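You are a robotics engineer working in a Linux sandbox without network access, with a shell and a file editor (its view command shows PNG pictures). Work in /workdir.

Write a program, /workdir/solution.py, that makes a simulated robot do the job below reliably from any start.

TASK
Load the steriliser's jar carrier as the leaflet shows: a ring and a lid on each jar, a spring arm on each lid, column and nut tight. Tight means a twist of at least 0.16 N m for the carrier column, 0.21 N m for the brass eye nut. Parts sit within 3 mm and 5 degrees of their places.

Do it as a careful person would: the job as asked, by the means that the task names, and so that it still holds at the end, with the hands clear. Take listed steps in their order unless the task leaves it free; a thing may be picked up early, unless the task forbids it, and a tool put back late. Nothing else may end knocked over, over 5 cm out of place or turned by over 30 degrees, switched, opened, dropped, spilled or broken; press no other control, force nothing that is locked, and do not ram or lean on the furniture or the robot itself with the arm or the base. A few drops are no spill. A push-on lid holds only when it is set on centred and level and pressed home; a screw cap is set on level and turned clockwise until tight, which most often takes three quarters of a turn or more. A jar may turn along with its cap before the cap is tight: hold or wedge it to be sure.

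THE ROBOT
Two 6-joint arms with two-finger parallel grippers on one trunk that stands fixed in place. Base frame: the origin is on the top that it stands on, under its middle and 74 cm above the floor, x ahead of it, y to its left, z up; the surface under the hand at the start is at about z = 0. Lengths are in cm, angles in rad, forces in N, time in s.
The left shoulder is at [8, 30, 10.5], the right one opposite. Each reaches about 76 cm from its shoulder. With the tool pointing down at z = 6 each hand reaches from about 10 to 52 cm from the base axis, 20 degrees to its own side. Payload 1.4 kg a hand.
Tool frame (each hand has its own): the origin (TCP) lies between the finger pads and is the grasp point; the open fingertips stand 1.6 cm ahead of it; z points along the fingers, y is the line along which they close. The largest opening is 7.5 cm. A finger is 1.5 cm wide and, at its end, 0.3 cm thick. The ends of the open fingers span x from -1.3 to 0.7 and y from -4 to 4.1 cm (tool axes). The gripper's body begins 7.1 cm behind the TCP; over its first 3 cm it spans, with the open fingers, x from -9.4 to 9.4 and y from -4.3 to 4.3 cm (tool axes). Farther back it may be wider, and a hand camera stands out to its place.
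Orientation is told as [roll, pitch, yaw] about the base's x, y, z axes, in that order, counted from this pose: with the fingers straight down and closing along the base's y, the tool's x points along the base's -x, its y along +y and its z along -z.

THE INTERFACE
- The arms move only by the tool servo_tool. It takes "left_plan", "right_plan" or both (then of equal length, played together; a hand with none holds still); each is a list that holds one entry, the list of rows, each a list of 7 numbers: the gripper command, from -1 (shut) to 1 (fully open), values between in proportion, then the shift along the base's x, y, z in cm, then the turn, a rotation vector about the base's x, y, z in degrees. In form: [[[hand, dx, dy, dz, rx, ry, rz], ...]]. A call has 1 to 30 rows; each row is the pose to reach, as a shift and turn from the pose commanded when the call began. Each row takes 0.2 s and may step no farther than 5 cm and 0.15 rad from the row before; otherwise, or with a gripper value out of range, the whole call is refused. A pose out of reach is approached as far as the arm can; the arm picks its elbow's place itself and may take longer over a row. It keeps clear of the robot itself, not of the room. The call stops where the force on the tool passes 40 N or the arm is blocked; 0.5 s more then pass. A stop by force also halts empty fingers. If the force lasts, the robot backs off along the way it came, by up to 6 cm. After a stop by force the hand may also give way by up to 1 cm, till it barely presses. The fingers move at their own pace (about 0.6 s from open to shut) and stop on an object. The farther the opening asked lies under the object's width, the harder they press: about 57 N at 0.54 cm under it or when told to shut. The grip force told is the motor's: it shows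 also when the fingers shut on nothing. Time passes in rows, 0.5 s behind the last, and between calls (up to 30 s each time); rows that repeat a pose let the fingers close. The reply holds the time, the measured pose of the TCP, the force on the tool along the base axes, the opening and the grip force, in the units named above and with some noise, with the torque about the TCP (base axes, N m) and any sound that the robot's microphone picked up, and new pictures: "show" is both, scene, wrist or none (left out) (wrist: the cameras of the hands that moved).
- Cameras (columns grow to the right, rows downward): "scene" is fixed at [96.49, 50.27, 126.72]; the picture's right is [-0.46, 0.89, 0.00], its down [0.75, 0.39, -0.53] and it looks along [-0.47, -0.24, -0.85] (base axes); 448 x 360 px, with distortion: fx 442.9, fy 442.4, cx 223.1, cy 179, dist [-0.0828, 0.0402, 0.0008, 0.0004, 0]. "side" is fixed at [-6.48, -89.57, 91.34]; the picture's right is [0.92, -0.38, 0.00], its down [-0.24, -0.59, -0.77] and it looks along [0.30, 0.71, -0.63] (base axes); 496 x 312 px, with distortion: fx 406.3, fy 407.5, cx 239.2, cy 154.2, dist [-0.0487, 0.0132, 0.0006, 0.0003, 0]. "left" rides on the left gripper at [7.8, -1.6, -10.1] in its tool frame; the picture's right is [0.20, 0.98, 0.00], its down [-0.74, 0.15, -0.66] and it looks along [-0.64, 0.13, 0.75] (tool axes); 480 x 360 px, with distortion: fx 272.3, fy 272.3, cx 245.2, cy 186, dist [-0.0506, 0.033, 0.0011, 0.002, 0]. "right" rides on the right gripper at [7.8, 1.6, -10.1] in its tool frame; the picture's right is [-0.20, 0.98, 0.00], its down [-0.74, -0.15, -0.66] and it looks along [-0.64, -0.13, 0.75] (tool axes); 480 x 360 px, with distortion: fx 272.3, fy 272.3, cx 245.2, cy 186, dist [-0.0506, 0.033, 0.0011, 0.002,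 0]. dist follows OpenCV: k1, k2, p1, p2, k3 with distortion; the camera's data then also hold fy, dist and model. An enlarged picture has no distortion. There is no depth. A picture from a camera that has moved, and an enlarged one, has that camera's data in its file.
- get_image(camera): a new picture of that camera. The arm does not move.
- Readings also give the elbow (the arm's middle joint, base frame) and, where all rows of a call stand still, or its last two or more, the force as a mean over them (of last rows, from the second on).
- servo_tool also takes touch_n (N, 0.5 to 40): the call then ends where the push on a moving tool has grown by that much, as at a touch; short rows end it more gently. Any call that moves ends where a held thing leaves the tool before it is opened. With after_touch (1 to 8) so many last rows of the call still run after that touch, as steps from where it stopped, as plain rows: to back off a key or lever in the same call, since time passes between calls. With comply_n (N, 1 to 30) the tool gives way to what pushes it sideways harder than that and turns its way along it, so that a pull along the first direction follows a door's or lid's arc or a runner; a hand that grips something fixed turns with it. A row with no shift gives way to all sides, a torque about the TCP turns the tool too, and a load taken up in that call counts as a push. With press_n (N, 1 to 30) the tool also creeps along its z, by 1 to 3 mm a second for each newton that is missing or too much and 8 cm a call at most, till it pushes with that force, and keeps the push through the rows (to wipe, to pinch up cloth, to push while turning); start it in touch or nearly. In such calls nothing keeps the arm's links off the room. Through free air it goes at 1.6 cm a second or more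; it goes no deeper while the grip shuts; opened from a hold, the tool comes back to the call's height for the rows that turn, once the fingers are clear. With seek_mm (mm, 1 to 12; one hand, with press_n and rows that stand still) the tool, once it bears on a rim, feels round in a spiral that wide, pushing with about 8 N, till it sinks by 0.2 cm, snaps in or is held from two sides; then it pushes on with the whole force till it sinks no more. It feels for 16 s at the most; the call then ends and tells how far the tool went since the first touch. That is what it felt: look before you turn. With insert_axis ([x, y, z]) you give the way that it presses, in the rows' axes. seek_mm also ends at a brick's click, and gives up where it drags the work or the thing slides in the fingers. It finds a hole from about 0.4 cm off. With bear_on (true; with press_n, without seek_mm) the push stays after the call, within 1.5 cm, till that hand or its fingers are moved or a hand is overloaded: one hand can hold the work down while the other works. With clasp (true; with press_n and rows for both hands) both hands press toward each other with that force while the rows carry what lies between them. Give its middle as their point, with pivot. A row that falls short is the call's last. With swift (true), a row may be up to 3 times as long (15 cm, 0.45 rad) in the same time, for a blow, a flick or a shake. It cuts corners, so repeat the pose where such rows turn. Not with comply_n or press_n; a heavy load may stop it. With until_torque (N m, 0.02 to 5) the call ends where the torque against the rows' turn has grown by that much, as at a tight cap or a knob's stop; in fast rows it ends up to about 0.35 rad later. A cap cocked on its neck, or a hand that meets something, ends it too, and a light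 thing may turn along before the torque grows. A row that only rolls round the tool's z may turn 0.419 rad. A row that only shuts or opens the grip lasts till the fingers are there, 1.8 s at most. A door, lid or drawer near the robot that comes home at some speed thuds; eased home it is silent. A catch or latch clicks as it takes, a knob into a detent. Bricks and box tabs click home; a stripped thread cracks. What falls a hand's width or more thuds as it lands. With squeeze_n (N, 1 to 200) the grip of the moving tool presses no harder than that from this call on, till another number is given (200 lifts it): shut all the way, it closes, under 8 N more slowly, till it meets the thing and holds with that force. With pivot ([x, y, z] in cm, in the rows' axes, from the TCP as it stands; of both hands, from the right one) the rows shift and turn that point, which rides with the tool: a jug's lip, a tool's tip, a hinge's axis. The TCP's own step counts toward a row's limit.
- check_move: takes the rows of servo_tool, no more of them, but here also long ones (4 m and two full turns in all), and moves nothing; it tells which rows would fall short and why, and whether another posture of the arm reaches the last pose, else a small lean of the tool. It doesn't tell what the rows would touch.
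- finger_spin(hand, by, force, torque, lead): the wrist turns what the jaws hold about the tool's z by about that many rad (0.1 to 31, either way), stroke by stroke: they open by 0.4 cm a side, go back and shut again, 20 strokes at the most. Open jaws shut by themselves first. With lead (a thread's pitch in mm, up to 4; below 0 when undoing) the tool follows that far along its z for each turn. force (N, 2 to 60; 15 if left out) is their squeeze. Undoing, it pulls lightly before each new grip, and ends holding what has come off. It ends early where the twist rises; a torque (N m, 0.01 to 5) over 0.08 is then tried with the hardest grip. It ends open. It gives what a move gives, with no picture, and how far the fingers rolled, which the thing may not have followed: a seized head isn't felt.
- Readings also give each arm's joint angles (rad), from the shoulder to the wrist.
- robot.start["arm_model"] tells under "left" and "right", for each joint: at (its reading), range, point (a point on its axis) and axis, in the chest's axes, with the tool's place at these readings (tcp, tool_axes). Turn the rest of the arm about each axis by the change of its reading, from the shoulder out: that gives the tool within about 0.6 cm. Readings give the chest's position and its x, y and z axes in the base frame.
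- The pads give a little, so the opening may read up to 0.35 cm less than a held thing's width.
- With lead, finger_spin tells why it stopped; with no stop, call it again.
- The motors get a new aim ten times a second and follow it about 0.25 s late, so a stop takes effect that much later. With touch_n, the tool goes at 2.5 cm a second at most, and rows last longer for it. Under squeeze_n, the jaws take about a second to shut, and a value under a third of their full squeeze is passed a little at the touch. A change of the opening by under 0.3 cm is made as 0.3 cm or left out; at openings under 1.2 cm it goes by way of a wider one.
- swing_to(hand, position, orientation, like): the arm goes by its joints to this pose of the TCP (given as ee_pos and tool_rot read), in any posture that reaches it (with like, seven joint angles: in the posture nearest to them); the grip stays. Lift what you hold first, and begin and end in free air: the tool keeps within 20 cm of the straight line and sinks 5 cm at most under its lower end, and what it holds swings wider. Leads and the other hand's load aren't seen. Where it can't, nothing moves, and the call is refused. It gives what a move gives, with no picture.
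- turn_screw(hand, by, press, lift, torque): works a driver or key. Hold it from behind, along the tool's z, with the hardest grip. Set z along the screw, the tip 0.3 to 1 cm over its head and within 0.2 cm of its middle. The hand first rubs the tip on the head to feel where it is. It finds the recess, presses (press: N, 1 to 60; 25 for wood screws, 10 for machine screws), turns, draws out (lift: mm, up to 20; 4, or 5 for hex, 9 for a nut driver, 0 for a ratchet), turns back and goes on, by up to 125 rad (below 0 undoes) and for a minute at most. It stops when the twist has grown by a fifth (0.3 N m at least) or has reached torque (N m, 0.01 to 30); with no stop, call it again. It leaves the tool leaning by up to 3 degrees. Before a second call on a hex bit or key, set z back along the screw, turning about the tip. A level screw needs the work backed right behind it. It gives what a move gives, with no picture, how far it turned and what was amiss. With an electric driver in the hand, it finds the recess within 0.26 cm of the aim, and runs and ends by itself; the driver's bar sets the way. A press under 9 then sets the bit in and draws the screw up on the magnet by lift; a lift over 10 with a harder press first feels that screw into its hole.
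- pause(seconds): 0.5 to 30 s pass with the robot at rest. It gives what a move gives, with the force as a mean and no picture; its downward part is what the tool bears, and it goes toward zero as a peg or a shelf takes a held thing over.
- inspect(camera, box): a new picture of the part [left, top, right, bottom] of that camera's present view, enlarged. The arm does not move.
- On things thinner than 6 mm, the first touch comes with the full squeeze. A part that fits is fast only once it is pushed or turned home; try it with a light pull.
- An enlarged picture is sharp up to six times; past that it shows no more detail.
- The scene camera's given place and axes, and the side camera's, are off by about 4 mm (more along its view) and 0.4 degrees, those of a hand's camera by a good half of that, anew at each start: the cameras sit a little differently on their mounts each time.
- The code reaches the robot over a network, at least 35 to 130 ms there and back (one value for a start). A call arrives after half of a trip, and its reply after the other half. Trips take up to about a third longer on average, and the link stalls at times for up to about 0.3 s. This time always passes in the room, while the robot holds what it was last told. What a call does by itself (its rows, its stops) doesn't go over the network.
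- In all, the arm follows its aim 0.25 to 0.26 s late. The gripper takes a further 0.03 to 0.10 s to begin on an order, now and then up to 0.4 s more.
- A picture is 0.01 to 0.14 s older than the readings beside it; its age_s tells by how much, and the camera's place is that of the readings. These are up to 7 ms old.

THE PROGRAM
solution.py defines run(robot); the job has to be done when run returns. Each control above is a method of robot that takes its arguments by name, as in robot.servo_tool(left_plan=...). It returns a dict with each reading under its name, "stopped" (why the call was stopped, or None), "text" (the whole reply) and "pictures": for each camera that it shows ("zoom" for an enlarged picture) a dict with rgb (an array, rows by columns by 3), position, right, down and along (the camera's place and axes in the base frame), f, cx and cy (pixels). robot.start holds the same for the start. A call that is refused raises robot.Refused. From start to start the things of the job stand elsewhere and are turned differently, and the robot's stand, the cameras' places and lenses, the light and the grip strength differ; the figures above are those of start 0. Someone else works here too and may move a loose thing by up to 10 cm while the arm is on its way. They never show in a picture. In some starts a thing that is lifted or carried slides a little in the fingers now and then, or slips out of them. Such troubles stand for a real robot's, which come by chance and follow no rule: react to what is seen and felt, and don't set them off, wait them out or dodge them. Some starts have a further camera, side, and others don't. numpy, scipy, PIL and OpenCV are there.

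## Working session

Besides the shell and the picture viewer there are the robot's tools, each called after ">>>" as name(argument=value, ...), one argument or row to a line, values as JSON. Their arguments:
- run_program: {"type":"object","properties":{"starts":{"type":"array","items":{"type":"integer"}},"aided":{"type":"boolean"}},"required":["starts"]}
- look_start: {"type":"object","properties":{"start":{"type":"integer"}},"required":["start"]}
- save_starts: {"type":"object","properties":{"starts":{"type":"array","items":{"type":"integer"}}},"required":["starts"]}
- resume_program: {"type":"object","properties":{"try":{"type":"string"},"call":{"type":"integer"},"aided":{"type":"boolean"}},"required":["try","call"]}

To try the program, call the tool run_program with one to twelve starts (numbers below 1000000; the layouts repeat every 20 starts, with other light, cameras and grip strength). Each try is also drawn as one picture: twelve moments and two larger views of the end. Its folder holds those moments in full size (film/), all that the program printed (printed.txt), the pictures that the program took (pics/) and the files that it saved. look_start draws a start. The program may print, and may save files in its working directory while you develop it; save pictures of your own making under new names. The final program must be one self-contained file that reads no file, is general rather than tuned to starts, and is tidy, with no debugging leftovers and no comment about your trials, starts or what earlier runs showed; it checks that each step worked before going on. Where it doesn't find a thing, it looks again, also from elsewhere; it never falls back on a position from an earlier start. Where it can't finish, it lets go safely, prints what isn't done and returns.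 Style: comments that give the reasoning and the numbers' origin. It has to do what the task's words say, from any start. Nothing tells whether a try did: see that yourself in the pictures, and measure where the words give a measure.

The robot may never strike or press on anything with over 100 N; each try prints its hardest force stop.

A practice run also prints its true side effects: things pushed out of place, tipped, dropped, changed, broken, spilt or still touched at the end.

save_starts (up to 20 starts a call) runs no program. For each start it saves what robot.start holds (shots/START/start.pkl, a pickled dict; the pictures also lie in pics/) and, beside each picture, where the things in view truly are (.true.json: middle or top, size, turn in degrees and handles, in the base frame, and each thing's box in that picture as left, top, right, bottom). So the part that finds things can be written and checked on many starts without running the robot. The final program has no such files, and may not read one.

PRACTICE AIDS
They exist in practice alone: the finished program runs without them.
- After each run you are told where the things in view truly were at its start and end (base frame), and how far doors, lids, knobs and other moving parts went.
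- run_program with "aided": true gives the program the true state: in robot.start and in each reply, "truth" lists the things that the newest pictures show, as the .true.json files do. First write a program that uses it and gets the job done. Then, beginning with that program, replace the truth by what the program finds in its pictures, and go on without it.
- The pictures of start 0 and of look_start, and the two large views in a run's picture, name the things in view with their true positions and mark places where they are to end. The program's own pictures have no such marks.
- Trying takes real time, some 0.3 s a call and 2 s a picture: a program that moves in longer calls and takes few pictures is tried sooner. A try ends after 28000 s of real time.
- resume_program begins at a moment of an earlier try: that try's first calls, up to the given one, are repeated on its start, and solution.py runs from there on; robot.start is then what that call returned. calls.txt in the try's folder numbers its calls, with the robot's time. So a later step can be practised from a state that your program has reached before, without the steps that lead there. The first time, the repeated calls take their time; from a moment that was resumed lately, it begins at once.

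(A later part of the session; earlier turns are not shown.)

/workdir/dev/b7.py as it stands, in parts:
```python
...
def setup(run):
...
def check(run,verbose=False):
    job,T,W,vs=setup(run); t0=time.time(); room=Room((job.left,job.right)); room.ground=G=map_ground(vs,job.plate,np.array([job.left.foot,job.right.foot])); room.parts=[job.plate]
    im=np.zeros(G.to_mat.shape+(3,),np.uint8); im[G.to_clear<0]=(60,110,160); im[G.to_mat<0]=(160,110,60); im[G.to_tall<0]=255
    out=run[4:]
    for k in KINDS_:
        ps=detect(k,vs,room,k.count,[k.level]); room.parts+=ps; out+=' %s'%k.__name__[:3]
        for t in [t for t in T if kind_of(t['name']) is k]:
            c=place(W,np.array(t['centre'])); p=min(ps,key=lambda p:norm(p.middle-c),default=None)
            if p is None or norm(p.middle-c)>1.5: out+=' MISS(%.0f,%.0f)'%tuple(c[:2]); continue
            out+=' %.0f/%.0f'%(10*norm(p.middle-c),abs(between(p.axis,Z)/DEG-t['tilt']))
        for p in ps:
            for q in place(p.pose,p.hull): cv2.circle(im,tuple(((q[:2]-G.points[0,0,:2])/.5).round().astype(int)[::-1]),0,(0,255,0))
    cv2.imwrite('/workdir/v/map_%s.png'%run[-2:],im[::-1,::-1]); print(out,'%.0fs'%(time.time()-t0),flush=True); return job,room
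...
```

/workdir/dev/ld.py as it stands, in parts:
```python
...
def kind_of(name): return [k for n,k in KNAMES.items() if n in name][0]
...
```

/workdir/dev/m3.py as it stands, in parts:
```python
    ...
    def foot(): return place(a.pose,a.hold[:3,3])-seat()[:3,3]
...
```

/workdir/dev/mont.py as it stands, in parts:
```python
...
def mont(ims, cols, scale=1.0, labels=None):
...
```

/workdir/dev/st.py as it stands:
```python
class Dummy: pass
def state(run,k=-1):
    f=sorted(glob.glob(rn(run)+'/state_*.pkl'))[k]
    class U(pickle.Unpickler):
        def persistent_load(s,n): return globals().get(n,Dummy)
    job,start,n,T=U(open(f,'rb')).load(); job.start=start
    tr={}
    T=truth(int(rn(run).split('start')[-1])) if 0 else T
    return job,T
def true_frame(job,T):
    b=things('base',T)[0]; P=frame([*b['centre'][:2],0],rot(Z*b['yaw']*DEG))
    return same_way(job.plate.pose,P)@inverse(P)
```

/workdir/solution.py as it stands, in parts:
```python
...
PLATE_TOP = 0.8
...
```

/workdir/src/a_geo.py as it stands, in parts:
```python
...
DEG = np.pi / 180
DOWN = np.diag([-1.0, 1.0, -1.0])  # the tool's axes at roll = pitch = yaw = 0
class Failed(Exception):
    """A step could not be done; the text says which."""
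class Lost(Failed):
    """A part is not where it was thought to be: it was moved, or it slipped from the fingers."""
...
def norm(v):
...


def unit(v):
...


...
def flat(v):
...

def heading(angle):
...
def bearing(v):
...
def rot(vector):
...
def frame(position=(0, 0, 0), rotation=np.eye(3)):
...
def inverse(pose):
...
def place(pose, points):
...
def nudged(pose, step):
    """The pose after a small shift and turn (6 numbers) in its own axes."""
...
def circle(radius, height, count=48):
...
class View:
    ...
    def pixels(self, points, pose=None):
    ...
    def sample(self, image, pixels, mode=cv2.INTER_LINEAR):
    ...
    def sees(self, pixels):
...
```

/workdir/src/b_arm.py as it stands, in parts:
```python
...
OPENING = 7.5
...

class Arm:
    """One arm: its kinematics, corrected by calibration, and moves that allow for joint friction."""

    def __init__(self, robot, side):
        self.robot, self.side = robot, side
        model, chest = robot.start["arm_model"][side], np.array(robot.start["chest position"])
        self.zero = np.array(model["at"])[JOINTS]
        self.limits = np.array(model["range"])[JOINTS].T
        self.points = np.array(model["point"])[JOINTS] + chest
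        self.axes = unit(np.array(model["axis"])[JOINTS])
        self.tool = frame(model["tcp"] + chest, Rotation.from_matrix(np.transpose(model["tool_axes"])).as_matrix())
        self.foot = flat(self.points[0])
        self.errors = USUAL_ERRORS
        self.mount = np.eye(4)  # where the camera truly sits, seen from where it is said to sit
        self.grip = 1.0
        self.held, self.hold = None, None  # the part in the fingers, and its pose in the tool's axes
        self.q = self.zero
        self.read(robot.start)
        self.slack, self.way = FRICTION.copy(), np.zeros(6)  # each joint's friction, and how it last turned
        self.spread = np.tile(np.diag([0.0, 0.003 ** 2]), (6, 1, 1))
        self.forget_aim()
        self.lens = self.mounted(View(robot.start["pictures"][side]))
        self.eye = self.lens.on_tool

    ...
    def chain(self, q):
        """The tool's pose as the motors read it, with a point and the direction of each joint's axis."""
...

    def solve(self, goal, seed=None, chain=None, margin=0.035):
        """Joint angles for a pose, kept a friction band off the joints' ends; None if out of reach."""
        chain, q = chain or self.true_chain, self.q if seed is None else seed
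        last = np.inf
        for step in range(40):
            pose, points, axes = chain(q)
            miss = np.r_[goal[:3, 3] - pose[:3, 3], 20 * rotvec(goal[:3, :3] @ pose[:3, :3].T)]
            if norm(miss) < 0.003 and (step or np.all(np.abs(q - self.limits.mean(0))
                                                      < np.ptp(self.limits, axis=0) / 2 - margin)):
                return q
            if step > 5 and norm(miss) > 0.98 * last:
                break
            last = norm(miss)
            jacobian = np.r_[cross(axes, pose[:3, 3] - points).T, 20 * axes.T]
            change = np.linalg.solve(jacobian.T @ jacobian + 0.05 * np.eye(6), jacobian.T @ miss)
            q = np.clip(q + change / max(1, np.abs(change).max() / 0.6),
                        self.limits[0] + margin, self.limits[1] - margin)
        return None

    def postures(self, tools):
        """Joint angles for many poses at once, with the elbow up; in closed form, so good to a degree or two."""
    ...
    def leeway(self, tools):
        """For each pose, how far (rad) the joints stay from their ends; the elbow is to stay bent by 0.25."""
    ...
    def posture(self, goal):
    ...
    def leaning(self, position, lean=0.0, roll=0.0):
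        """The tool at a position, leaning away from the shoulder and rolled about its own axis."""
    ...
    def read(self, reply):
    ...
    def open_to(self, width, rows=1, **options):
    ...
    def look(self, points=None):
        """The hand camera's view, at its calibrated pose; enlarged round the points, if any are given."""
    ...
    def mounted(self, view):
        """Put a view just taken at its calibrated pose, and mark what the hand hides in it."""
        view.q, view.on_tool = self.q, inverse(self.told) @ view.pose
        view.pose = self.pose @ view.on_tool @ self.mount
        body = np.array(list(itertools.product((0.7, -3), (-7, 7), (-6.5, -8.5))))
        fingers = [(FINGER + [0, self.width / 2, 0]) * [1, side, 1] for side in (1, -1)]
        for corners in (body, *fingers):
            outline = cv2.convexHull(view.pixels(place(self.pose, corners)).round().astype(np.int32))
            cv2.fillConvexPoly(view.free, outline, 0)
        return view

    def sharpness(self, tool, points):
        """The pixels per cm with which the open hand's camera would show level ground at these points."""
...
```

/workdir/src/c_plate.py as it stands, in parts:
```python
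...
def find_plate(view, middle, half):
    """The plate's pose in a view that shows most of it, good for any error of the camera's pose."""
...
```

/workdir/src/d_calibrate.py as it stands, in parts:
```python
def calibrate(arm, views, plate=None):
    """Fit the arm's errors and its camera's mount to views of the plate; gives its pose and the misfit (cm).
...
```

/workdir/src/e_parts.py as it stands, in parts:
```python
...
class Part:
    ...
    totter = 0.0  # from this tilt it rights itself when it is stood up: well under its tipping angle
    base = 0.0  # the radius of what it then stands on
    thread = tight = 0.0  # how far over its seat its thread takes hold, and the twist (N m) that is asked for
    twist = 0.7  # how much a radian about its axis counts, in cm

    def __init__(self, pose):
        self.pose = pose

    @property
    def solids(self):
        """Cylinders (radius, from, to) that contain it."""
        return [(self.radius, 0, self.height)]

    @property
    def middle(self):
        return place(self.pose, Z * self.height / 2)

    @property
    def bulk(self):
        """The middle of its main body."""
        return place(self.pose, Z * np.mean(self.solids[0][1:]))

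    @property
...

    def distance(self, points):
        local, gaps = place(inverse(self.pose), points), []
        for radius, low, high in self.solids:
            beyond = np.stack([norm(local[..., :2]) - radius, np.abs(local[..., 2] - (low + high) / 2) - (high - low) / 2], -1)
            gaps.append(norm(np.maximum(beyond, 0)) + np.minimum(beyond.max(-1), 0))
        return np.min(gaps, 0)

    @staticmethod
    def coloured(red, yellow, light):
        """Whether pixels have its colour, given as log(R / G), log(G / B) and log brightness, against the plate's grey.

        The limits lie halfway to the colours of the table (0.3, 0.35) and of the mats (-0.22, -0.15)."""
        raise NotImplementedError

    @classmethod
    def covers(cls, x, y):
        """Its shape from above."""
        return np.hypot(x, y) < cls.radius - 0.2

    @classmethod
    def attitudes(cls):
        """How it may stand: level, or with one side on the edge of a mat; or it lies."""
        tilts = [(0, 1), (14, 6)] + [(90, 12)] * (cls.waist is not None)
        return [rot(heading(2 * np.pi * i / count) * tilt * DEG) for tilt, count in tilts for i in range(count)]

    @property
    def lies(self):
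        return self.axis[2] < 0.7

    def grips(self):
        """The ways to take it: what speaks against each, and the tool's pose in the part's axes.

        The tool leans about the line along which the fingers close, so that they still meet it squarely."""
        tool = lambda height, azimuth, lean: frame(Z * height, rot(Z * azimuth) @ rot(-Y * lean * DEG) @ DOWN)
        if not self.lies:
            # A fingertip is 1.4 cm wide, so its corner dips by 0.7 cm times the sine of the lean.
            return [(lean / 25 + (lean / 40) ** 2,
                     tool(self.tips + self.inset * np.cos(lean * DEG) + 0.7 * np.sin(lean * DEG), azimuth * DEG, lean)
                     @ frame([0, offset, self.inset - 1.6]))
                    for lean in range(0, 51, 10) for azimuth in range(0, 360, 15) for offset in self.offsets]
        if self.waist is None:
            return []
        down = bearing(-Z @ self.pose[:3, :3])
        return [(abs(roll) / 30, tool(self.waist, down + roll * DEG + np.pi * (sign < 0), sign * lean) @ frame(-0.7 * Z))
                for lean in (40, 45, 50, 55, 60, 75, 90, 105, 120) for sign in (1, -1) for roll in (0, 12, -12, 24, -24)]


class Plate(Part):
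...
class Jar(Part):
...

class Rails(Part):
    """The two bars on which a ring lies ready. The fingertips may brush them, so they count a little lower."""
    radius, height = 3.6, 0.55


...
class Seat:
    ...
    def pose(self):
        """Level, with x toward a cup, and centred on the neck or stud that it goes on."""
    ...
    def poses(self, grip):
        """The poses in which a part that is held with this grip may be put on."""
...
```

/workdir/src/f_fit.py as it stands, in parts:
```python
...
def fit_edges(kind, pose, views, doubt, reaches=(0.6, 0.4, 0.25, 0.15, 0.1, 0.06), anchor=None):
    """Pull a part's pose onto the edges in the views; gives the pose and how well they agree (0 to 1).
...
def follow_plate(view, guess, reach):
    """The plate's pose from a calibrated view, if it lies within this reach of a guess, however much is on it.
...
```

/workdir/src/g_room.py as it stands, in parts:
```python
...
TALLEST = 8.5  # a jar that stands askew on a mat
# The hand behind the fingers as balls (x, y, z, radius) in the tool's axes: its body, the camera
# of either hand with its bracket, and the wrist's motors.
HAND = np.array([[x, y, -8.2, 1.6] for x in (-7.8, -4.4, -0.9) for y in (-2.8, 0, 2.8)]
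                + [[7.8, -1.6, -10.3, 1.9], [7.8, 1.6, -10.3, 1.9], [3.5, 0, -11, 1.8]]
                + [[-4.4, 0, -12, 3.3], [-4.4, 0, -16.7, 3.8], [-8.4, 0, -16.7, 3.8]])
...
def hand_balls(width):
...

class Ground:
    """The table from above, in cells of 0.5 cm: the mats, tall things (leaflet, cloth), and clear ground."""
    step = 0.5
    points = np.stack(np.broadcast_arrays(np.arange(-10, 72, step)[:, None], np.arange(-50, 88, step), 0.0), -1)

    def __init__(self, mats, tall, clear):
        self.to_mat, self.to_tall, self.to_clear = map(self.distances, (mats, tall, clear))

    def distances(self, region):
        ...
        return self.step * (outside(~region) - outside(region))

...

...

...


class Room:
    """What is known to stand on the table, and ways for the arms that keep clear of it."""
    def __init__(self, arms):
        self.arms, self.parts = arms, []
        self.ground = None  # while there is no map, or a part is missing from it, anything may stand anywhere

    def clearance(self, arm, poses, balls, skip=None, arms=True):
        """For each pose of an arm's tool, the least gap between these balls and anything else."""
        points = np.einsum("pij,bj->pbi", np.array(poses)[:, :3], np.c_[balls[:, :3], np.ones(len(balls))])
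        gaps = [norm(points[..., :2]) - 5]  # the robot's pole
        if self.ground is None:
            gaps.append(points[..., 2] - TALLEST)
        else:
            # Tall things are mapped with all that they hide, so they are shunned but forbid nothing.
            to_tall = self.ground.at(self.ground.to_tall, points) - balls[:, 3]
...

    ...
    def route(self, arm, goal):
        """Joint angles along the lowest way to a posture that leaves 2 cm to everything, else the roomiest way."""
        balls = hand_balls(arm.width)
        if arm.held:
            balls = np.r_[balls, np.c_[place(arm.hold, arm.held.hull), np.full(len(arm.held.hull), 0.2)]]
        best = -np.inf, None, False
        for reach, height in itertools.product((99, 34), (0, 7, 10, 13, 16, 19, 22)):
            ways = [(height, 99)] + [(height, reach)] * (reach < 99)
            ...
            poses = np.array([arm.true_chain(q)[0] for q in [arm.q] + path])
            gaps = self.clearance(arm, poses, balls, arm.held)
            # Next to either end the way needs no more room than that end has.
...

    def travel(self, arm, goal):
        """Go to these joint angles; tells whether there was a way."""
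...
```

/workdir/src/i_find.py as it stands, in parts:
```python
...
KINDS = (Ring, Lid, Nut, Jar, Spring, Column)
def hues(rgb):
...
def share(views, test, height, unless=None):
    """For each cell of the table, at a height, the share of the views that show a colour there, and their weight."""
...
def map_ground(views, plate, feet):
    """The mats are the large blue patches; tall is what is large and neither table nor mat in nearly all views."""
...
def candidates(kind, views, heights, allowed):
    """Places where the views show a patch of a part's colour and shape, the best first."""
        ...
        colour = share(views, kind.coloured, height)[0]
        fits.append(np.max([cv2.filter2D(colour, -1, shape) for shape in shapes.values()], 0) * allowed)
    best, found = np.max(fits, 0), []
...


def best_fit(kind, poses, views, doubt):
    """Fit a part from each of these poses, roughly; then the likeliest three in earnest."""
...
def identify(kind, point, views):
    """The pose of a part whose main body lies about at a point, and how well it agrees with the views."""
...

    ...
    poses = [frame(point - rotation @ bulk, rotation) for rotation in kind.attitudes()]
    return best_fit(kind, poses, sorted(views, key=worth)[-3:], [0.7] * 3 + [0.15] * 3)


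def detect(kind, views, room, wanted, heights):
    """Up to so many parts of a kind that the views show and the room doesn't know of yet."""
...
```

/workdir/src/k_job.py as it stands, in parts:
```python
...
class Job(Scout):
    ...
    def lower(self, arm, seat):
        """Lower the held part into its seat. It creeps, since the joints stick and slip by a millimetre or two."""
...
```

```bash
cd /workdir; cat > dev/b8.py <<'E'
exec(open('/workdir/dev/b7.py').read().split("if __name__")[0])
ims=[]
for run in sys.argv[1:]:
    job,T,W,vs=setup(run); room=Room((job.left,job.right)); room.ground=G=map_ground(vs,job.plate,np.array([job.left.foot,job.right.foot]))
    for k in (Jar,):
        C=candidates(k,vs,[k.level],(G.to_tall > -1.5) & (G.to_clear < 1))
        for t in [t for t in T if kind_of(t['name']) is k]:
            c=place(W,np.array(t['centre'])); s,p=min(C,key=lambda x:norm(x[1]-c))
            n=sum(v.sees(v.pixels(c[None]))[0] and (c-v.pose[:3,3])@v.pose[:3,2]>0 for v in vs)
            print(run,k.name,c,'%.2f'%s,(p-c)[:2],n,t['tilt'])
    s=share(vs,Jar.coloured,Jar.level)[0]; ims.append(cv2.cvtColor((255*s).astype(np.uint8)[::-1,::-1][:,:140].copy(),cv2.COLOR_GRAY2BGR))
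cv2.imwrite('/workdir/v/a.png',mont(ims,4,2))
E
python3 -W ignore dev/b8.py 031_start25 031_start27 031_start28 031_start31
```

```text
031_start25 jar [ 2.64 63.95  3.5 ] 0.62 [0.36 0.05] 5 0
031_start25 jar [14.12 62.22  3.5 ] 0.66 [-0.12 -0.22] 6 0
031_start25 jar [32.41 69.92  4.3 ] 0.77 [-0.91 -1.42] 5 0
031_start25 jar [41.41 69.83  4.3 ] 0.74 [0.59 0.67] 7 0
031_start27 jar [10.73 67.26  3.5 ] 0.62 [-0.23 -1.26] 5 0
031_start27 jar [26.07 55.93  4.3 ] 0.80 [-0.07 -0.43] 6 0
031_start27 jar [37.14 64.87  4.3 ] 0.78 [0.36 0.13] 8 0
031_start27 jar [48.07 57.22  4.3 ] 0.75 [0.93 0.28] 10 0
031_start28 jar [14.04 68.55  3.5 ] 0.74 [-0.54 -1.55] 4 0
031_start28 jar [22.68 41.76  4.3 ] 0.61 [0.82 0.24] 5 0
031_start28 jar [34.91 64.85  4.3 ] 0.79 [0.09 0.15] 8 0
031_start28 jar [46.43 67.13  4.3 ] 0.73 [1.07 1.37] 6 0
031_start31 jar [24.49 48.51  4.3 ] 0.77 [-0.49 -1.01] 5 0
031_start31 jar [18.26 31.82  3.5 ] 0.70 [0.24 0.18] 4 0
031_start31 jar [40.1  55.98  4.3 ] 0.78 [-1.1  -0.98] 8 0
031_start31 jar [49.   55.96  4.3 ] 0.67 [1.   1.04] 9 0
```

View /workdir/v/a.png

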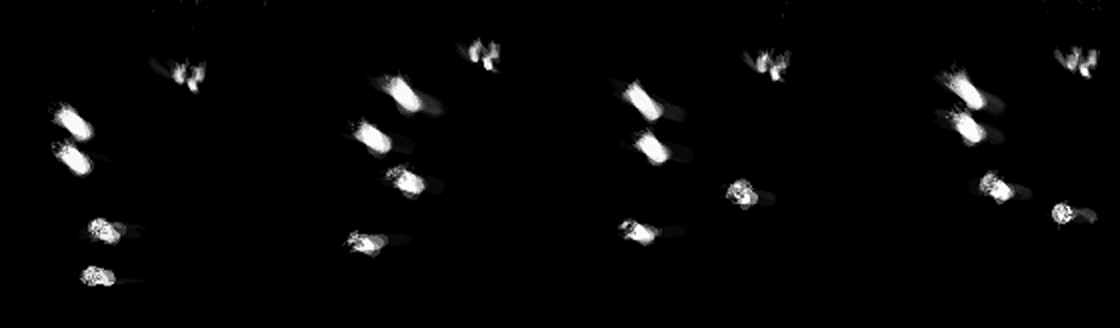

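```bash
cd /workdir; for r in 024 027 028 029; do grep -hE "placed|closed|in hand|ref |in plate" runs/${r}_start5/printed.txt | cut -c1-150 | sed 's/tip.*F/F/' | head -24; done
```

```text
closed #223 t 478.1 F [ 0.   2.1 -0.3] T [-0.01  0.01 -0.01] w 5.36 gf 21.7
 refit in hand jar view 4 0.51 moved [ 0.08 -0.01  0.06] 1.2 deg tilt 1.3
 refit in hand jar view 6 0.50 moved [0.02 0.1  0.02] 0.3 deg tilt 0.6
 refit in hand jar view 7 0.53 moved [0.02 0.01 0.05] 0.3 deg tilt 1.6
 refit placed jar view 9 0.52 moved [-0.1  -0.04 -0.06] 1.6 deg tilt 0.4
  in plate [4.45 4.51 0.57]
closed #255 t 524.6 F [-0.6 -1.7 -0.5] T [0.02 0.01 0.02] w 5.3 gf 21.6
 refit in hand jar view 12 0.51 moved [0.04 0.01 0.08] 0.3 deg tilt 0.5
 refit in hand jar view 14 0.51 moved [ 0.03 -0.03 -0.01] 0.7 deg tilt 0.9
 refit in hand jar view 15 0.52 moved [-0.02  0.    0.01] 0.3 deg tilt 0.9
 refit placed jar view 17 0.54 moved [ 0.06 -0.03  0.03] 0.9 deg tilt 0.2
  in plate [-4.54  4.5   0.63]
closed #284 t 568.1 F [-0.6 -1.   0. ] T [ 0.03 -0.08  0.02] w 5.3 gf 22.3
 refit in hand jar view 20 0.55 moved [-0.03 -0.05  0.13] 0.9 deg tilt 0.6
 refit in hand jar view 22 0.51 moved [-0.04 -0.01 -0.01] 0.4 deg tilt 0.5
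 refit in hand jar view 23 0.41 moved [ 0.01 -0.03 -0.  ] 0.1 deg tilt 0.3
 refit placed jar view 25 0.43 moved [ 0.01  0.01 -0.06] 0.6 deg tilt 0.3
  in plate [-4.54 -4.5   0.59]
closed #317 t 623.7 F [-0.7 -0.5 -0.8] T [ 0.04 -0.04 -0.02] w 5.3 gf 21.2
 refit in hand jar view 28 0.47 moved [0.04 0.05 0.38] 1.2 deg tilt 0.9
 refit in hand jar view 30 0.43 moved [-0.01  0.02  0.07] 0.6 deg tilt 0.3
 refit in hand jar view 32 0.43 moved [-0.01  0.02  0.  ] 0.3 deg tilt 1.9
 refit in hand jar view 33 0.27 moved [0.04 0.02 0.  ] 0.2 deg tilt 1.8
 refit placed jar view 35 0.29 moved [-0.02  0.03 -0.07] 0.2 deg tilt 1.7
 refit in hand ring view 1 0.85 moved [ 0.12 -0.01  0.07] 2.6 deg tilt 2.9
 refit in hand ring view 3 0.72 moved [-0.    0.02  0.03] 0.4 deg tilt 14.7
 refit ref jar view 4 0.46 moved [-0.   -0.04  0.  ] 0.0 deg tilt 0.5
 refit in hand ring view 5 0.70 moved [0.01 0.01 0.01] 0.3 deg tilt 14.5
 refit placed ring view 6 0.70 moved [ 0.1   0.18 -0.09] 0.5 deg tilt 0.5
closed #418 t 759.6 F [ 1.  -0.6  0.4] T [ 0.01 -0.04  0.02] w 0.65 gf 41.6
 refit in hand ring view 9 0.86 moved [ 0.07 -0.    0.01] 3.3 deg tilt 2.9
 refit in hand ring view 11 0.77 moved [0.07 0.07 0.02] 0.4 deg tilt 14.8
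 refit ref jar view 12 0.45 moved [ 0.02 -0.02  0.  ] 0.0 deg tilt 0.3
 refit in hand ring view 13 0.78 moved [ 0.    0.01 -0.01] 0.4 deg tilt 15.0
 refit placed ring view 14 0.74 moved [ 0.12  0.1  -0.11] 0.3 deg tilt 0.3
closed #448 t 804.2 F [-1.2  1.4 -0.1] T [-0.01  0.    0.01] w 0.7 gf 9.8
 refit in hand ring view 17 0.84 moved [ 0.05 -0.04 -0.05] 1.4 deg tilt 2.6
 refit in hand ring view 19 0.75 moved [ 0.05 -0.05  0.03] 0.4 deg tilt 14.2
 refit ref jar view 20 0.40 moved [-0.04 -0.07  0.  ] 0.0 deg tilt 0.2
 refit in hand ring view 21 0.69 moved [-0.   -0.03  0.  ] 0.4 deg tilt 13.9
 refit placed ring view 22 0.69 moved [ 0.14  0.07 -0.09] 0.9 deg tilt 0.9
closed #477 t 846.2 F [0.1 2.5 0.2] T [ 0.    0.01 -0.02] w 0.65 gf 43.9
 refit in hand ring view 25 0.84 moved [ 0.05 -0.03  0.01] 1.8 deg tilt 3.0
 refit in hand ring view 27 0.79 moved [ 0.1  -0.03  0.02] 0.0 deg tilt 15.2
 refit ref jar view 28 0.41 moved [-0.05  0.04 -0.  ] 0.0 deg tilt 1.7
 refit in hand ring view 29 0.77 moved [-0.04 -0.05 -0.01] 0.1 deg tilt 13.8
 refit placed ring view 30 0.75 moved [ 0.05 -0.06 -0.13] 0.6 deg tilt 0.6
closed #510 t 894.4 F [ 2.  -2.9  1. ] T [ 0.02 -0.03  0.04] w 5.3 gf 11.1
 refit in hand lid view 3 0.39 moved [0.03 0.07 0.24] 1.0 deg tilt 0.4
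 refit in hand lid view 5 0.43 moved [ 0.04 -0.05  0.01] 0.2 deg tilt 0.3
 refit ref jar view 6 0.36 moved [0.03 0.05 0.  ] 0.0 deg tilt 0.2
 refit in hand lid view 7 0.44 moved [ 0.    0.06 -0.01] 0.2 deg tilt 0.6
 refit placed lid view 9 0.48 moved [-0.02 -0.05 -0.05] 0.2 deg tilt 0.4
  in plate [4.6  4.58 7.  ]
closed #542 t 937.8 F [-3.6  1.7  2.1] T [-0.06 -0.09  0.01] w 5.33 gf 13.0
 refit in hand lid view 12 0.40 moved [-0.01  0.06  0.05] 1.1 deg tilt 0.4
 refit in hand lid view 14 0.41 moved [ 0.05 -0.05 -0.01] 0.4 deg tilt 0.5
 refit ref jar view 15 0.36 moved [ 0.03 -0.    0.  ] 0.0 deg tilt 0.3
 refit in hand lid view 16 0.45 moved [ 0.01  0.05 -0.02] 0.2 deg tilt 0.2
 refit placed lid view 18 0.47 moved [ 0.04 -0.09 -0.03] 0.3 deg tilt 0.3
  in plate [-4.36  4.6   7.  ]
closed #575 t 988.9 F [ 1.   0.1 -0.1] T [ 0.    0.03 -0.01] w 5.33 gf 11.6
 refit in hand lid view 21 0.42 moved [ 0.03  0.13 -0.03] 0.8 deg tilt 1.2
 refit in hand lid view 23 0.34 moved [ 0.06 -0.06  0.01] 0.2 deg tilt 1.3
 refit ref jar view 24 0.32 moved [-0.    0.02 -0.  ] 0.0 deg tilt 0.3
 refit in hand lid view 25 0.39 moved [0.02 0.   0.02] 1.2 deg tilt 0.9
 refit placed lid view 27 0.44 moved [ 0.01  0.01 -0.08] 0.5 deg tilt 0.9
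  in plate [-4.6  -4.53  7.  ]
closed #610 t 1042.3 F [-1.4  2.1  0.8] T [0.02 0.03 0.02] w 5.25 gf 15.3
 refit in hand lid view 30 0.35 moved [ 0.07  0.05 -0.12] 5.2 deg tilt 9.9
 refit in hand lid view 32 0.34 moved [ 0.09 -0.05  0.18] 0.7 deg tilt 0.6
closed #639 t 1085.1 F [ 0.  -0.3 -0.1] T [0.03 0.04 0.  ] w 2.73 gf 26.3
 refit in hand spring view 3 0.51 moved [ 0.07 -0.01 -0.04] 0.9 deg tilt 1.2
 refit in hand spring view 5 0.60 moved [0.04 0.05 0.05] 0.3 deg tilt 1.0
 refit ref column view 6 0.22 moved [-0.    0.05  0.  ] 0.0 deg tilt 0.3
 refit in hand spring view 7 0.63 moved [-0.03  0.05 -0.01] 0.4 deg tilt 0.2
 refit placed spring view 9 0.60 moved [-0.02 -0.01 -0.02] 0.3 deg tilt 0.5
  in plate [-0.02 -0.04  8.24]
```

```bash
cd /workdir; ls runs/019_start5 | head -20; tail -22 runs/019_start5/printed.txt | cut -c1-220; grep -l until_torque dev/*.py; ls runs | tr '\n' ' '
```

```text
calls.txt
film
film.png
jl.pkl
pics
printed.txt
solution.py
state_0210.pkl
views_001.pkl
views_002.pkl
views_003.pkl
views_004.pkl
views_005.pkl
views_006.pkl
views_007.pkl
views_008.pkl
2  -85 off [-0.34 -0.35 -1.13] lag -0.7 F [-0.6 -1.1 -0.2] T [ 0.05 -0.29  0.08] [([27.7, 29.4, 1.0], -90.0), ([27.7, 29.4, 6.2], 94.0)]
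  plate moved [ 0.04 -0.    0.  ] 0.1 deg tilt 0.1 view 5
   settle  1 calls [-0.35  0.53  0.09] 0.32 deg
3   28 off [ 0.27  0.21 -0.33] lag -0.9 F [-0.1 -1.8 -0.7] T [0.05 0.03 0.03] [([27.7, 29.4, 1.0], -90.0), ([27.7, 29.4, 6.2], 37.0)]
3  -28 off [ 0.27  0.29 -0.52] lag -1.2 F [ 0.1 -0.9  0.9] T [ 0.15 -0.16  0.06] [([27.7, 29.4, 1.0], -90.0), ([27.7, 29.4, 6.2], -20.0)]
3  -85 off [-0.29  0.52 -1.01] lag -1.0 F [-0.3 -1.9  0.7] T [ 0.08 -0.31  0.01] [([27.7, 29.4, 1.0], -90.0), ([27.7, 29.4, 6.2], -86.0)]
  plate moved [-0.01  0.06  0.  ] 0.1 deg tilt 0.1 view 6
   settle  2 calls [0.12 0.28 0.26] 1.27 deg
4   28 off [0.17 0.08 0.01] lag -0.9 F [-0.5 -1.3  0.9] T [0.12 0.04 0.07] [([27.7, 29.4, 1.0], -90.0), ([27.7, 29.4, 6.2], -144.0)]
4  -28 off [ 0.18  0.04 -0.2 ] lag -0.9 F [-1.6 -1.7  0.5] T [ 0.14 -0.14  0.08] [([27.7, 29.4, 1.0], -90.0), ([27.7, 29.4, 6.1], 158.0)]
4  -85 off [-0.35  0.49 -0.69] lag -0.7 F [-1.1 -0.5  0.7] T [-0.02 -0.27  0.02] [([27.7, 29.4, 1.0], -90.0), ([27.7, 29.4, 6.1], 94.0)]
  plate moved [ 0.01 -0.08 -0.  ] -0.2 deg tilt 0.1 view 7
   settle  1 calls [0.45 0.08 0.  ] 0.23 deg
5   28 off [ 1.37 -0.49 -0.37] lag -2.3 F [ 0.2 -1.2  0.9] T [0.08 0.01 0.25] [([27.8, 29.4, 1.0], -97.0), ([27.8, 29.4, 6.1], 53.0)]
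5  -28 off [ 2.3  -0.09 -1.12] lag -2.8 F [ 1.4 -0.4  0.4] T [ 0.04 -0.03  0.36] [([27.9, 29.6, 1.0], -110.0), ([27.9, 29.6, 6.1], 40.0)]
5  -85 off [-1.95  4.09 -1.85] lag -2.3 F [-1.6  0.  -0.1] T [ 0.09 -0.19  0.26] [([27.5, 30.1, 1.0], -149.0), ([27.5, 30.1, 6.1], 1.0)]
  plate moved [-0.16  0.68 -0.02] 31.3 deg tilt 0.1 view 8
   settle  2 calls [ 0.21 -0.59  0.79] 0.98 deg
6   28 off [2.19 1.13 0.18] lag -1.8 F [ 0.1  0.8 -1.3] T [0.09 0.08 0.25] [([27.7, 30.2, 1.0], -167.0), ([27.7, 30.2, 6.1], -17.0)]
6  -28 off [ 1.36 -0.16 -0.59] lag -1.9 F [-0.1 -0.8 -0.6] T [ 0.12 -0.06  0.24] [([27.7, 30.1, 1.0], -177.0), ([27.7, 30.1, 6.1], -26.0)]
6  -85 off [ 0.46  2.03 -1.28] lag -0.7 F [0.2 0.  0.1] T [ 0.08 -0.15  0.03] [([27.6, 30.3, 1.0], 169.0), ([27.6, 30.3, 6.1], -41.0)]
saved 210 
002_start18 003_start0 004_start2 004_start5 005_start5 006_start5 007_start13 007_start4 007_start5 007_start7 008_start12 008_start5 009_start16 009_start22 009_start29 009_start5 010_start5 011_start5 012_start5 013_start5 014_start5 015_start5 016_start5 017_start5 018_start5 019_start5 020_start5 021_start5 022_start5 023_start5 024_start5 025_start5 026_start5 027_start5 028_start5 029_start5 030_start20 030_start21 030_start23 030_start26 031_start22 031_start24 031_start25 031_start27 031_start28 031_start29 031_start30 031_start31 
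```

```bash
cd /workdir; cp -r src bak/src2; git --version 2>/dev/null; mv src/h_job.py /tmp/h_old.py
cat > src/j_scout.py <<'E'


# ---------------------------------------------------------------- looking

class Scout:
    """Finds out, with the hands' cameras, where the hands and the parts truly are."""

    def __init__(self, robot):
        self.arms = self.left, self.right = Arm(robot, "left"), Arm(robot, "right")
        self.room = Room(self.arms)
        self.plate, self.loaded = None, []
        self.random = np.random.default_rng(0)  # makes a second look or attempt differ from the first
        self.parked = set()

    def go(self, arm, *poses):
        """Go to the first of these poses that there is a way to."""
        self.parked.discard(arm)
        for q in map(arm.posture, poses):
            if q is not None and self.room.travel(arm, q):
                return
        raise Failed(f"the {arm.side} arm finds no way to {poses[0][:3, 3].round()}")

    def park(self, arm):
        if arm not in self.parked:
            self.go(arm, arm.leaning(arm.foot + 24 * heading(np.sign(arm.foot[1]) * 65 * DEG) + 20 * Z, 15 * DEG))
            self.parked.add(arm)

    def make_way(self, arm):
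        """Get the other arm out of this one's way."""
        self.park(self.left if arm is self.right else self.right)
        self.parked.discard(arm)

    # -- calibration

    def spot_plate(self):
        """Look round with the left hand till the plate is found; gives its rough middle."""
        arm = self.left
        for (reach, height), direction in itertools.product(((20, 17), (32, 15)), (-20, 15, -50, 45)):
            outward = heading(direction * DEG)
            self.go(arm, arm.leaning(arm.foot + reach * outward + height * Z, 8 * DEG))
            found = find_plate(arm.look(), arm.tip + 10 * outward, 26)
            if found is not None:
                return flat(found[:3, 3])
        raise Failed("the carrier base was not found")

    def calibration_postures(self, arm, middle, count):
        """Postures that show the plate and differ as much as they can, in an order that makes short ways."""
        found, outward = [], rot(Z * bearing(middle - arm.foot))
        for _ in range(1500):
            lean, side, roll, distance = self.random.uniform([-15, -35, -112, 24], [35, 35, 112, 42])
            tool = outward @ rot(-Y * lean * DEG) @ rot(X * side * DEG) @ rot(Z * roll * DEG) @ DOWN
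            sight = tool @ arm.eye[:3, :3] @ unit(np.array([0, -0.25, 1]))  # above the fingertips
            pose = frame(middle - distance * sight - tool @ arm.eye[:3, 3], tool)
            # The leaflet stands beyond the plate; near the foot the hand would meet its own arm.
            reach = norm(flat(place(pose, HAND[:, :3]) - arm.foot))
            if (sight[2] < -0.6 and 13 < reach.min() and reach.max() < max(42, norm(middle - arm.foot) - 8)
                    and self.room.clearance(arm, [pose], hand_balls(OPENING))[0] > 2):
                q = arm.posture(pose)
                found += [] if q is None else [q]
            if len(found) > 6 * count:
                break
        chosen = found[:1]
        while len(chosen) < min(count, len(found)):
            chosen.append(max(found, key=lambda q: norm(np.array(chosen) - q).min()))
        return sorted(chosen, key=lambda q: q[5])

    def calibrate_arm(self, arm, middle, count, plate=None):
        """Learn an arm's errors, and its camera's white, from the plate. Gives the plate's pose,
        or None if the views don't agree within 1 mm, as when the plate was moved meanwhile."""
        views, greys = [], []
        for q in self.calibration_postures(arm, middle, count):
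            if self.room.travel(arm, q):
                view = arm.look(middle + circle(Plate.radius + 1, PLATE_TOP))
                view.plate = find_plate(view, middle, 15)
                if view.plate is not None:
                    pixels = view.pixels(place(view.plate, np.r_[circle(3, PLATE_TOP), circle(8, PLATE_TOP)]))
                    greys.append(hues(view.sample(view.rgb, pixels))[view.sees(pixels)])
                    views.append(view)
        if len(views) <= count / 2:
            return None
        plate, misfit = calibrate(arm, views, plate)
        arm.grey = np.median(np.concatenate(greys), 0)
        return plate if misfit < 0.1 else None

    def calibrate_arms(self):
        for _ in range(4):
            pose = self.calibrate_arm(self.left, self.spot_plate(), 12)
            self.park(self.left)
            if pose is None:
                continue
            self.make_way(self.right)
            agreed = self.calibrate_arm(self.right, pose[:3, 3], 8, pose) is not None
            self.make_way(self.left)
            # The plate ties the two arms together only if it has stayed where it was.
            if agreed and norm(self.spot_plate() - flat(pose[:3, 3])) < 1:
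                self.plate = Plate(pose)
                self.room.parts.append(self.plate)
                return
        raise Failed("the arms could not be calibrated on the carrier base")

    # -- looking round

    def lookouts(self, arm):
        """Tool poses to look from: above everything on the table, and too near the foot to meet the leaflet."""
        side = np.sign(arm.foot[1])
        tools = np.array([arm.leaning(arm.foot + reach * heading(side * direction * DEG) + Z * height, lean * DEG, roll * DEG)
                          for direction, reach, (height, lean), roll in itertools.product(
                              range(-75, 121, 15), (17, 24, 31, 38), ((15, 0), (19, 15), (23, 30)), (0, 55, -55, 105, -105))])
        tools = tools[arm.leeway(tools) > 0.05]
        tools = tools[[norm(flat(place(tool, HAND[:, :3]) - arm.foot)).max() < 42 for tool in tools]]
        return tools[self.room.clearance(arm, tools, arm.balls, arm.held) > 2]

    def scan(self, arm, points, most):
        """Views that show each of these points about three times, picked greedily."""
        self.make_way(arm)
        if not arm.held:
            arm.open_to(OPENING)
        tools, chosen, seen = self.lookouts(arm), [], np.zeros(len(points))
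        # Beyond 7 pixels a cm a view shows no more of the parts' shapes.
        worth = np.array([np.minimum(arm.sharpness(tool, points) / 7, 1) * self.random.uniform(0.85, 1) for tool in tools])
        while len(chosen) < min(most, len(tools)):
            gains = np.sum(np.exp(-seen / 1.5) - np.exp(-(seen + worth) / 1.5), 1)
            if gains.max() < 0.01 * len(points):
                break
            chosen.append(arm.posture(tools[gains.argmax()]))
            seen += worth[gains.argmax()]
            worth[gains.argmax()] = 0
        chosen = [q for q in chosen if q is not None]
        while chosen:
            q = chosen.pop(int(np.argmin([norm(q - arm.q) for q in chosen])))
            if self.room.travel(arm, q):
                yield arm.look()

    def nearest_arm(self, point):
        return min(self.arms, key=lambda arm: norm(point - arm.foot))

    def confirm(self, part, views):
        """Take an enlarged picture of a part that was made out from afar, and settle how it lies."""
        arm = self.nearest_arm(part.middle)
        self.make_way(arm)
        tools = self.lookouts(arm)
        rim = part.bulk + circle(part.radius + 1, 0, 8)
        worth = (np.array([arm.sharpness(tool, rim).min() for tool in tools]) * self.random.uniform(0.9, 1, len(tools))
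                 - 0.5 * norm(arm.postures(tools) - arm.q))
        self.go(arm, *tools[np.argsort(-worth)[:3]])
        part.pose, score = identify(type(part), part.bulk, views + [arm.look(part.surround)])
        return score > 0.75 * part.sure

    def missing(self, kind):
        return kind.count - sum(isinstance(part, kind) for part in self.room.parts)

    def make_out(self, views, kinds, lifts=(0,)):
        """Enter the missing parts that the views show into the room."""
        found = [part for kind in kinds if self.missing(kind)
                 for part in detect(kind, views, self.room, self.missing(kind), kind.level + np.array(lifts))]
        for part in sorted(found, key=lambda part: -part.middle[1]):
            if self.confirm(part, views):
                self.room.parts.append(part)

    def survey(self):
        """Look over the whole table, from new places each time, until every part is found."""
        views = []
        for _ in range(3):
            self.room.unknown = max(self.room.unknown, TALLEST)
            for arm, (low, high) in ((self.left, (12, 80)), (self.right, (-42, 20))):
                points = np.array(list(itertools.product(range(0, 67, 3), range(low, high, 3), [2.0])))
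                views += self.scan(arm, points[np.abs(norm(flat(points - arm.foot)) - 37.5) < 26.5], 10)
            if not self.loaded:
                self.room.ground = map_ground(views, self.plate, np.array([arm.foot for arm in self.arms]))
            self.make_out(views, KINDS)
            if not any(map(self.missing, KINDS)):
                break
        self.room.unknown = 0.0

    def search(self, part):
        """Find a part again that was moved or has slipped: first round its last place, then everywhere."""
        arm = self.left if self.left.held else self.nearest_arm(part.middle)
        around = flat(part.middle) + 2 * Z + np.concatenate([circle(radius, 0, 4 * radius) for radius in (2, 6, 10, 14)])
        if part is self.plate:
            self.room.unknown = max([TALLEST] + [place(each.pose, each.hull)[:, 2].max() for each in self.loaded])
            for view in itertools.chain(*(self.scan(self.left, around, 4) for _ in range(2))):
                if self.move_plate(follow_plate(view, part.pose, 12)):
                    self.room.unknown = 0.0
                    return
            raise Failed("the carrier base was not found again")
        self.room.parts.remove(part)
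        self.room.unknown = TALLEST
        # It may have come down on the jars, if any are in the carrier.
        lifts = (0, Jar.shoulder) if self.loaded and norm(flat(part.middle - self.plate.middle)) < 14 else (0,)
        self.make_out(list(self.scan(arm, around, 5)), [type(part)], lifts)
        if self.missing(type(part)):
            self.survey()
        self.room.unknown = 0.0

    # -- close looks

    def observe(self, arm, part, shift=0.5, tilt=0.1):
        """Fit a part, expected within this shift (cm) and tilt, to an enlarged picture; tells whether it shows."""
        kind, views, middle = type(part), [arm.look(part.surround)], frame(Z * part.height / 2)
        pose, score = fit_edges(kind, part.pose, views, [shift] * 3 + [tilt] * 3)
        # It may lie farther off than one fit reaches; such a fit has to be clearly the better one.
        steps = np.diag([1, 1, 1, 0.25, 0.25, 0.4])
        starts = [nudged(part.pose @ middle, step) @ inverse(middle) for step in np.r_[steps, -steps]]
        other, rival = best_fit(kind, starts, views, [0.7] * 3 + [0.15] * 3)
        if rival > max(1.2 * score, part.sure):
            pose, score = other, rival
        if score > 0.7 * part.sure:
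            part.pose = pose
        return score > 0.7 * part.sure

    def examine(self, arm, part):
        if not self.observe(arm, part):
            raise Lost(part)

    def observe_held(self, arm):
        """See how the part sits in the fingers now; it may have slid."""
        arm.held.pose = arm.pose @ arm.hold
        self.observe(arm, arm.held, 0.2, 0.07)
        arm.hold = inverse(arm.pose) @ arm.held.pose

    def observe_loaded(self, arm, part):
        """See where on the plate a part stands; its seat leaves it a millimetre."""
        pose, score = fit_edges(type(part), part.pose, [arm.look(part.surround)], [0.08, 0.08, 0.03, 0.004, 0.004, 0.01],
                                (0.25, 0.15, 0.1, 0.06))
        if score > part.sure:
            part.pose = pose

    def observe_plate(self, arm):
        view = arm.look(self.plate.pose[:3, 3] + circle(Plate.radius + 0.5, PLATE_TOP))
        if not self.move_plate(follow_plate(view, self.plate.pose, 1.5)):
            raise Lost(self.plate)

    def move_plate(self, pose):
        """Take over a new pose of the plate, if there is one, for all that is on it too."""
        if pose is not None:
            change = pose @ inverse(self.plate.pose)
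            for part in (self.plate, *self.loaded):
                part.pose = change @ part.pose
        return pose is not None
E
python3 - <<'E'
import re
def sub(f,a,b,n=1):
    s=open(f).read(); assert s.count(a)>=1,(f,a); open(f,'w').write(s.replace(a,b) if n==0 else s.replace(a,b,n))
# room
g='src/g_room.py'
sub(g,'''        self.ground = None  # while there is no map, or a part is missing from it, anything may stand anywhere
''','''        self.ground = None
        self.unknown = TALLEST  # while a part is missing from the map, anything this high may stand anywhere
''')
sub(g,'''        gaps = [norm(points[..., :2]) - 5]  # the robot's pole
        if self.ground is None:
            gaps.append(points[..., 2] - TALLEST)
        else:
''','''        gaps = [norm(points[..., :2]) - 5, points[..., 2] - self.unknown]  # the first is the robot's pole
        if self.ground is not None:
''')
s=open(g).read()
i=s.index('# The hand behind the fingers as balls'); j=s.index('class Ground')
block=s[i:j]; s=s[:i].rstrip('\n')+'\n\n\n'+s[j:]
s=s.replace('''        balls = hand_balls(arm.width)
        if arm.held:
            balls = np.r_[balls, np.c_[place(arm.hold, arm.held.hull), np.full(len(arm.held.hull), 0.2)]]
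        best = -np.inf, None, False
''','''        best = -np.inf, None, False
''').replace("self.clearance(arm, poses, balls, arm.held)","self.clearance(arm, poses, arm.balls, arm.held)")
open(g,'w').write(s)
b='src/b_arm.py'
sub(b,'''

class Arm:''',block+'class Arm:')
sub(b,'''    def solve(self, goal''','''    @property
    def balls(self):
        """The hand with what it holds."""
        load = place(self.hold, self.held.hull) if self.held else np.empty((0, 3))
        return np.r_[hand_balls(self.width), np.c_[load, np.full(len(load), 0.2)]]

    def solve(self, goal''')
sub(b,'''        self.grip = 1.0
''','''        self.grey = np.zeros(3)  # the hues with which it shows the plate's bare steel
        self.grip = 1.0
''')
sub(b,"view.q, view.on_tool = self.q, inverse(self.told) @ view.pose","view.q, view.on_tool, view.grey = self.q, inverse(self.told) @ view.pose, self.grey")
e='src/e_parts.py'
sub(e,'''    def distance(self, points):''','''    @property
    def surround(self):
        """Points that frame it with a margin of 1.2 cm."""
        offsets = place(self.pose, self.hull) - self.middle
        return self.middle + offsets + 1.2 * unit(offsets)

    def distance(self, points):''')
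sub(e,'''    def grips(self):
        """The ways to take it: what speaks against each, and the tool's pose in the part's axes.

        The tool leans about the line along which the fingers close, so that they still meet it squarely."""
        tool = lambda height, azimuth, lean: frame(Z * height, rot(Z * azimuth) @ rot(-Y * lean * DEG) @ DOWN)
        if not self.lies:
            # A fingertip is 1.4 cm wide, so its corner dips by 0.7 cm times the sine of the lean.
            return [(lean / 25 + (lean / 40) ** 2,
                     tool(self.tips + self.inset * np.cos(lean * DEG) + 0.7 * np.sin(lean * DEG), azimuth * DEG, lean)
                     @ frame([0, offset, self.inset - 1.6]))
                    for lean in range(0, 51, 10) for azimuth in range(0, 360, 15) for offset in self.offsets]
        if self.waist is None:
            return []
        down = bearing(-Z @ self.pose[:3, :3])
        return [(abs(roll) / 30, tool(self.waist, down + roll * DEG + np.pi * (sign < 0), sign * lean) @ frame(-0.7 * Z))
''','''    @staticmethod
    def tool_at(height, azimuth, lean):
        """The tool leans about the line along which the fingers close, so that they still meet the part squarely."""
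        return frame(Z * height, rot(Z * azimuth) @ rot(-Y * lean) @ DOWN)

    def grip(self, azimuth, lean, offset=0.0):
        # A fingertip is 1.4 cm wide, so its corner dips by 0.7 cm times the sine of the lean.
        height = self.tips + self.inset * np.cos(lean) + 0.7 * np.sin(lean)
        return self.tool_at(height, azimuth, lean) @ frame([0, offset, self.inset - 1.6])

    def grips(self):
        """The ways to take it: what speaks against each, and the tool's pose in the part's axes."""
        if not self.lies:
            return [(lean / 25 + (lean / 40) ** 2, self.grip(azimuth * DEG, lean * DEG, offset))
                    for lean in range(0, 51, 10) for azimuth in range(0, 360, 15) for offset in self.offsets]
        if self.waist is None:
            return []
        down = bearing(-Z @ self.pose[:3, :3])
        return [(abs(roll) / 30,
                 self.tool_at(self.waist, down + roll * DEG + np.pi * (sign < 0), sign * lean * DEG) @ frame(-0.7 * Z))
''')
sub(e,'''class Rails(Part):
    """The two bars on which a ring lies ready. The fingertips may brush them, so they count a little lower."""
    radius, height = 3.6, 0.55
''','''class Holder(Part):
    """What a part lies ready on: two bars under a ring, a peg under the spring.

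    The fingertips may brush it, so it counts a little lower than it is."""
    radius = 3.6

    def __init__(self, part):
        super().__init__(frame(flat(part.middle)))
        self.height = min(part.pose[2, 3], part.level) - 0.3
''')
f='src/i_find.py'
sub(f,"        fits.append(np.max([cv2.filter2D(colour, -1, shape) for shape in shapes.values()], 0) * allowed)",
"""        # Seen at a slant, a tall part leaves a streak; the blur puts the peak in its middle.
        fit = np.max([cv2.filter2D(colour, -1, shape) for shape in shapes.values()], 0)
        fits.append(cv2.GaussianBlur(fit, (0, 0), 3 if kind is Jar else 0.5) * allowed)""")
sub(f,'''    return best_fit(kind, poses, sorted(views, key=worth)[-3:], [0.7] * 3 + [0.15] * 3)
''','''    views, doubt = sorted(views, key=worth)[-3:], [0.7] * 3 + [0.15] * 3
    fits = [best_fit(kind, group, views, doubt) for lies in (False, True)
            if (group := [pose for pose in poses if kind(pose).lies == lies])]
    # A jar's filling looks much the same standing or lying, and a jar lies only after a mishap.
    return max(fits, key=lambda fit: fit[1] * (0.7 if kind is Jar and kind(fit[0]).lies else 1))
''')
E
sed -n 8,45p src/b_arm.py; sed -i 's/room.parts=\[job.plate\]/room.parts=[job.plate]; room.unknown=0/' dev/b7.py
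(python3 -W ignore dev/b7.py 031_start22 030_start20 031_start25 031_start27 & python3 -W ignore dev/b7.py 031_start28 031_start29 031_start30 031_start31; wait) 2>&1 | tail -20
```

```text
# How far (rad) a joint stays behind its aim through friction, measured by stepping each one.
FRICTION = np.array([11, 16, 17, 20, 21, 15]) / 1000
SCATTER = 0.0025  # by this much it changes from one move to the next
STIFFNESS = np.array([80, 80, 80, 10, 10, 10]) * 100  # N cm per rad, from the joints' lag against a push
# What the readings don't know of: the joints' zeros, how far the middle four sag for each cm of
# the hand's lever, a tilt of the foot, a shift of the wrist and one of the foot. The usual values
# and their spread come from calibrating on many pictures of the plate.
USUAL_ERRORS = np.r_[0, 0.01, [0] * 4, 0, 5e-5, 7e-4, 8e-4, 0, -0.01, [0] * 6]
ERROR_SPREAD = np.r_[0.02, 0.015, 0.02, [0.04] * 3, 5e-5, 1.5e-4, 3e-4, 3e-4, 0.012, 0.012, [0.08] * 3, 0.7, 0.7, 0.25]
# Corners of one finger in the tool's axes, y counted from its inner face, measured in pictures
# that one hand took of the other: a straight edge on the camera's side, a wide fin on the other.
FINGER = np.array([[0.7, -0.05, 1.6], [0.7, 0.4, 1.6], [-0.8, -0.05, 1.6], [-0.8, 0.4, 1.6], [0.7, 2.5, -5.2],
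                   [0.7, 2.5, -7.5], [0.7, 0.0, -7.5], [-9.5, -0.05, -5.7], [-9.5, 2.5, -7.5]])
# The hand behind the fingers as balls (x, y, z, radius) in the tool's axes: its body, the camera
# of either hand with its bracket, and the wrist's motors.
HAND = np.array([[x, y, -8.2, 1.6] for x in (-7.8, -4.4, -0.9) for y in (-2.8, 0, 2.8)]
                + [[7.8, -1.6, -10.3, 1.9], [7.8, 1.6, -10.3, 1.9], [3.5, 0, -11, 1.8]]
                + [[-4.4, 0, -12, 3.3], [-4.4, 0, -16.7, 3.8], [-8.4, 0, -16.7, 3.8]])
# One finger likewise, y counted from its inner face, in rows from the tip to the root of the fin.
FINGER_BALLS = np.array([[x, radius, z, radius] for z, fin, radius, count in
                         ((1.4, -0.5, 0.2, 2), (0.5, -1.2, 0.3, 3), (-0.6, -2.0, 0.4, 3), (-2.0, -3.0, 0.55, 4),
                          (-3.6, -4.3, 0.8, 4), (-5.2, -6.4, 1.05, 4), (-6.8, -8.4, 1.25, 4))
                         for x in np.linspace(fin, 0.7 - radius, count)])


def hand_balls(width):
    one = FINGER_BALLS + [0, min(width, OPENING) / 2, 0, 0]
    return np.r_[HAND, one, one * [1, -1, 1, 1]]


class Arm:
    """One arm: its kinematics, corrected by calibration, and moves that allow for joint friction."""

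    def __init__(self, robot, side):
        self.robot, self.side = robot, side
        model, chest = robot.start["arm_model"][side], np.array(robot.start["chest position"])
        self.zero = np.array(model["at"])[JOINTS]
        self.limits = np.array(model["range"])[JOINTS].T
start28 Rin 4/1 2/1 4/0 4/2 Lid 2/4 3/2 1/1 2/3 Nut 6/6 Jar 6/7 4/1 2/11 MISS(46,67) Spr 3/1 Col 5/6 10s
start22 Rin 3/1 2/1 2/1 9/1 Lid 2/2 3/1 1/5 5/1 Nut 8/16 Jar 4/4 2/1 5/3 13/6 Spr 8/0 Col 1/0 11s
start29 Rin 3/1 3/1 2/1 2/1 Lid 3/2 3/1 2/6 5/2 Nut 4/10 Jar 2/8 2/4 2/3 3/3 Spr 4/1 Col 1/1 11s
start20 Rin 4/1 2/1 2/1 2/2 Lid 2/3 1/0 5/2 4/1 Nut 3/5 Jar 2/3 4/0 3/7 10/10 Spr 3/0 Col 4/2 11s
start30 Rin 3/1 3/2 2/2 5/1 Lid 1/4 3/0 1/5 2/3 Nut 8/5 Jar 7/2 6/2 10/5 9/6 Spr 2/0 Col 4/2 11s
start25 Rin 2/2 7/1 6/2 4/5 Lid 5/1 6/1 5/9 8/3 Nut 6/3 Jar 9/14 2/3 3/6 2/6 Spr 1/0 Col 4/2 11s
start31 Rin 3/1 3/1 3/0 1/1 Lid 2/3 5/2 7/5 5/3 Nut 6/4 Jar 2/9 1/1 7/10 6/2 Spr 3/1 Col 1/3 11s
start27 Rin 3/2 6/2 3/2 9/3 Lid 3/4 4/1 6/5 5/2 Nut 3/4 Jar 4/14 3/2 4/12 5/8 Spr 4/0 Col 7/0 11s
```

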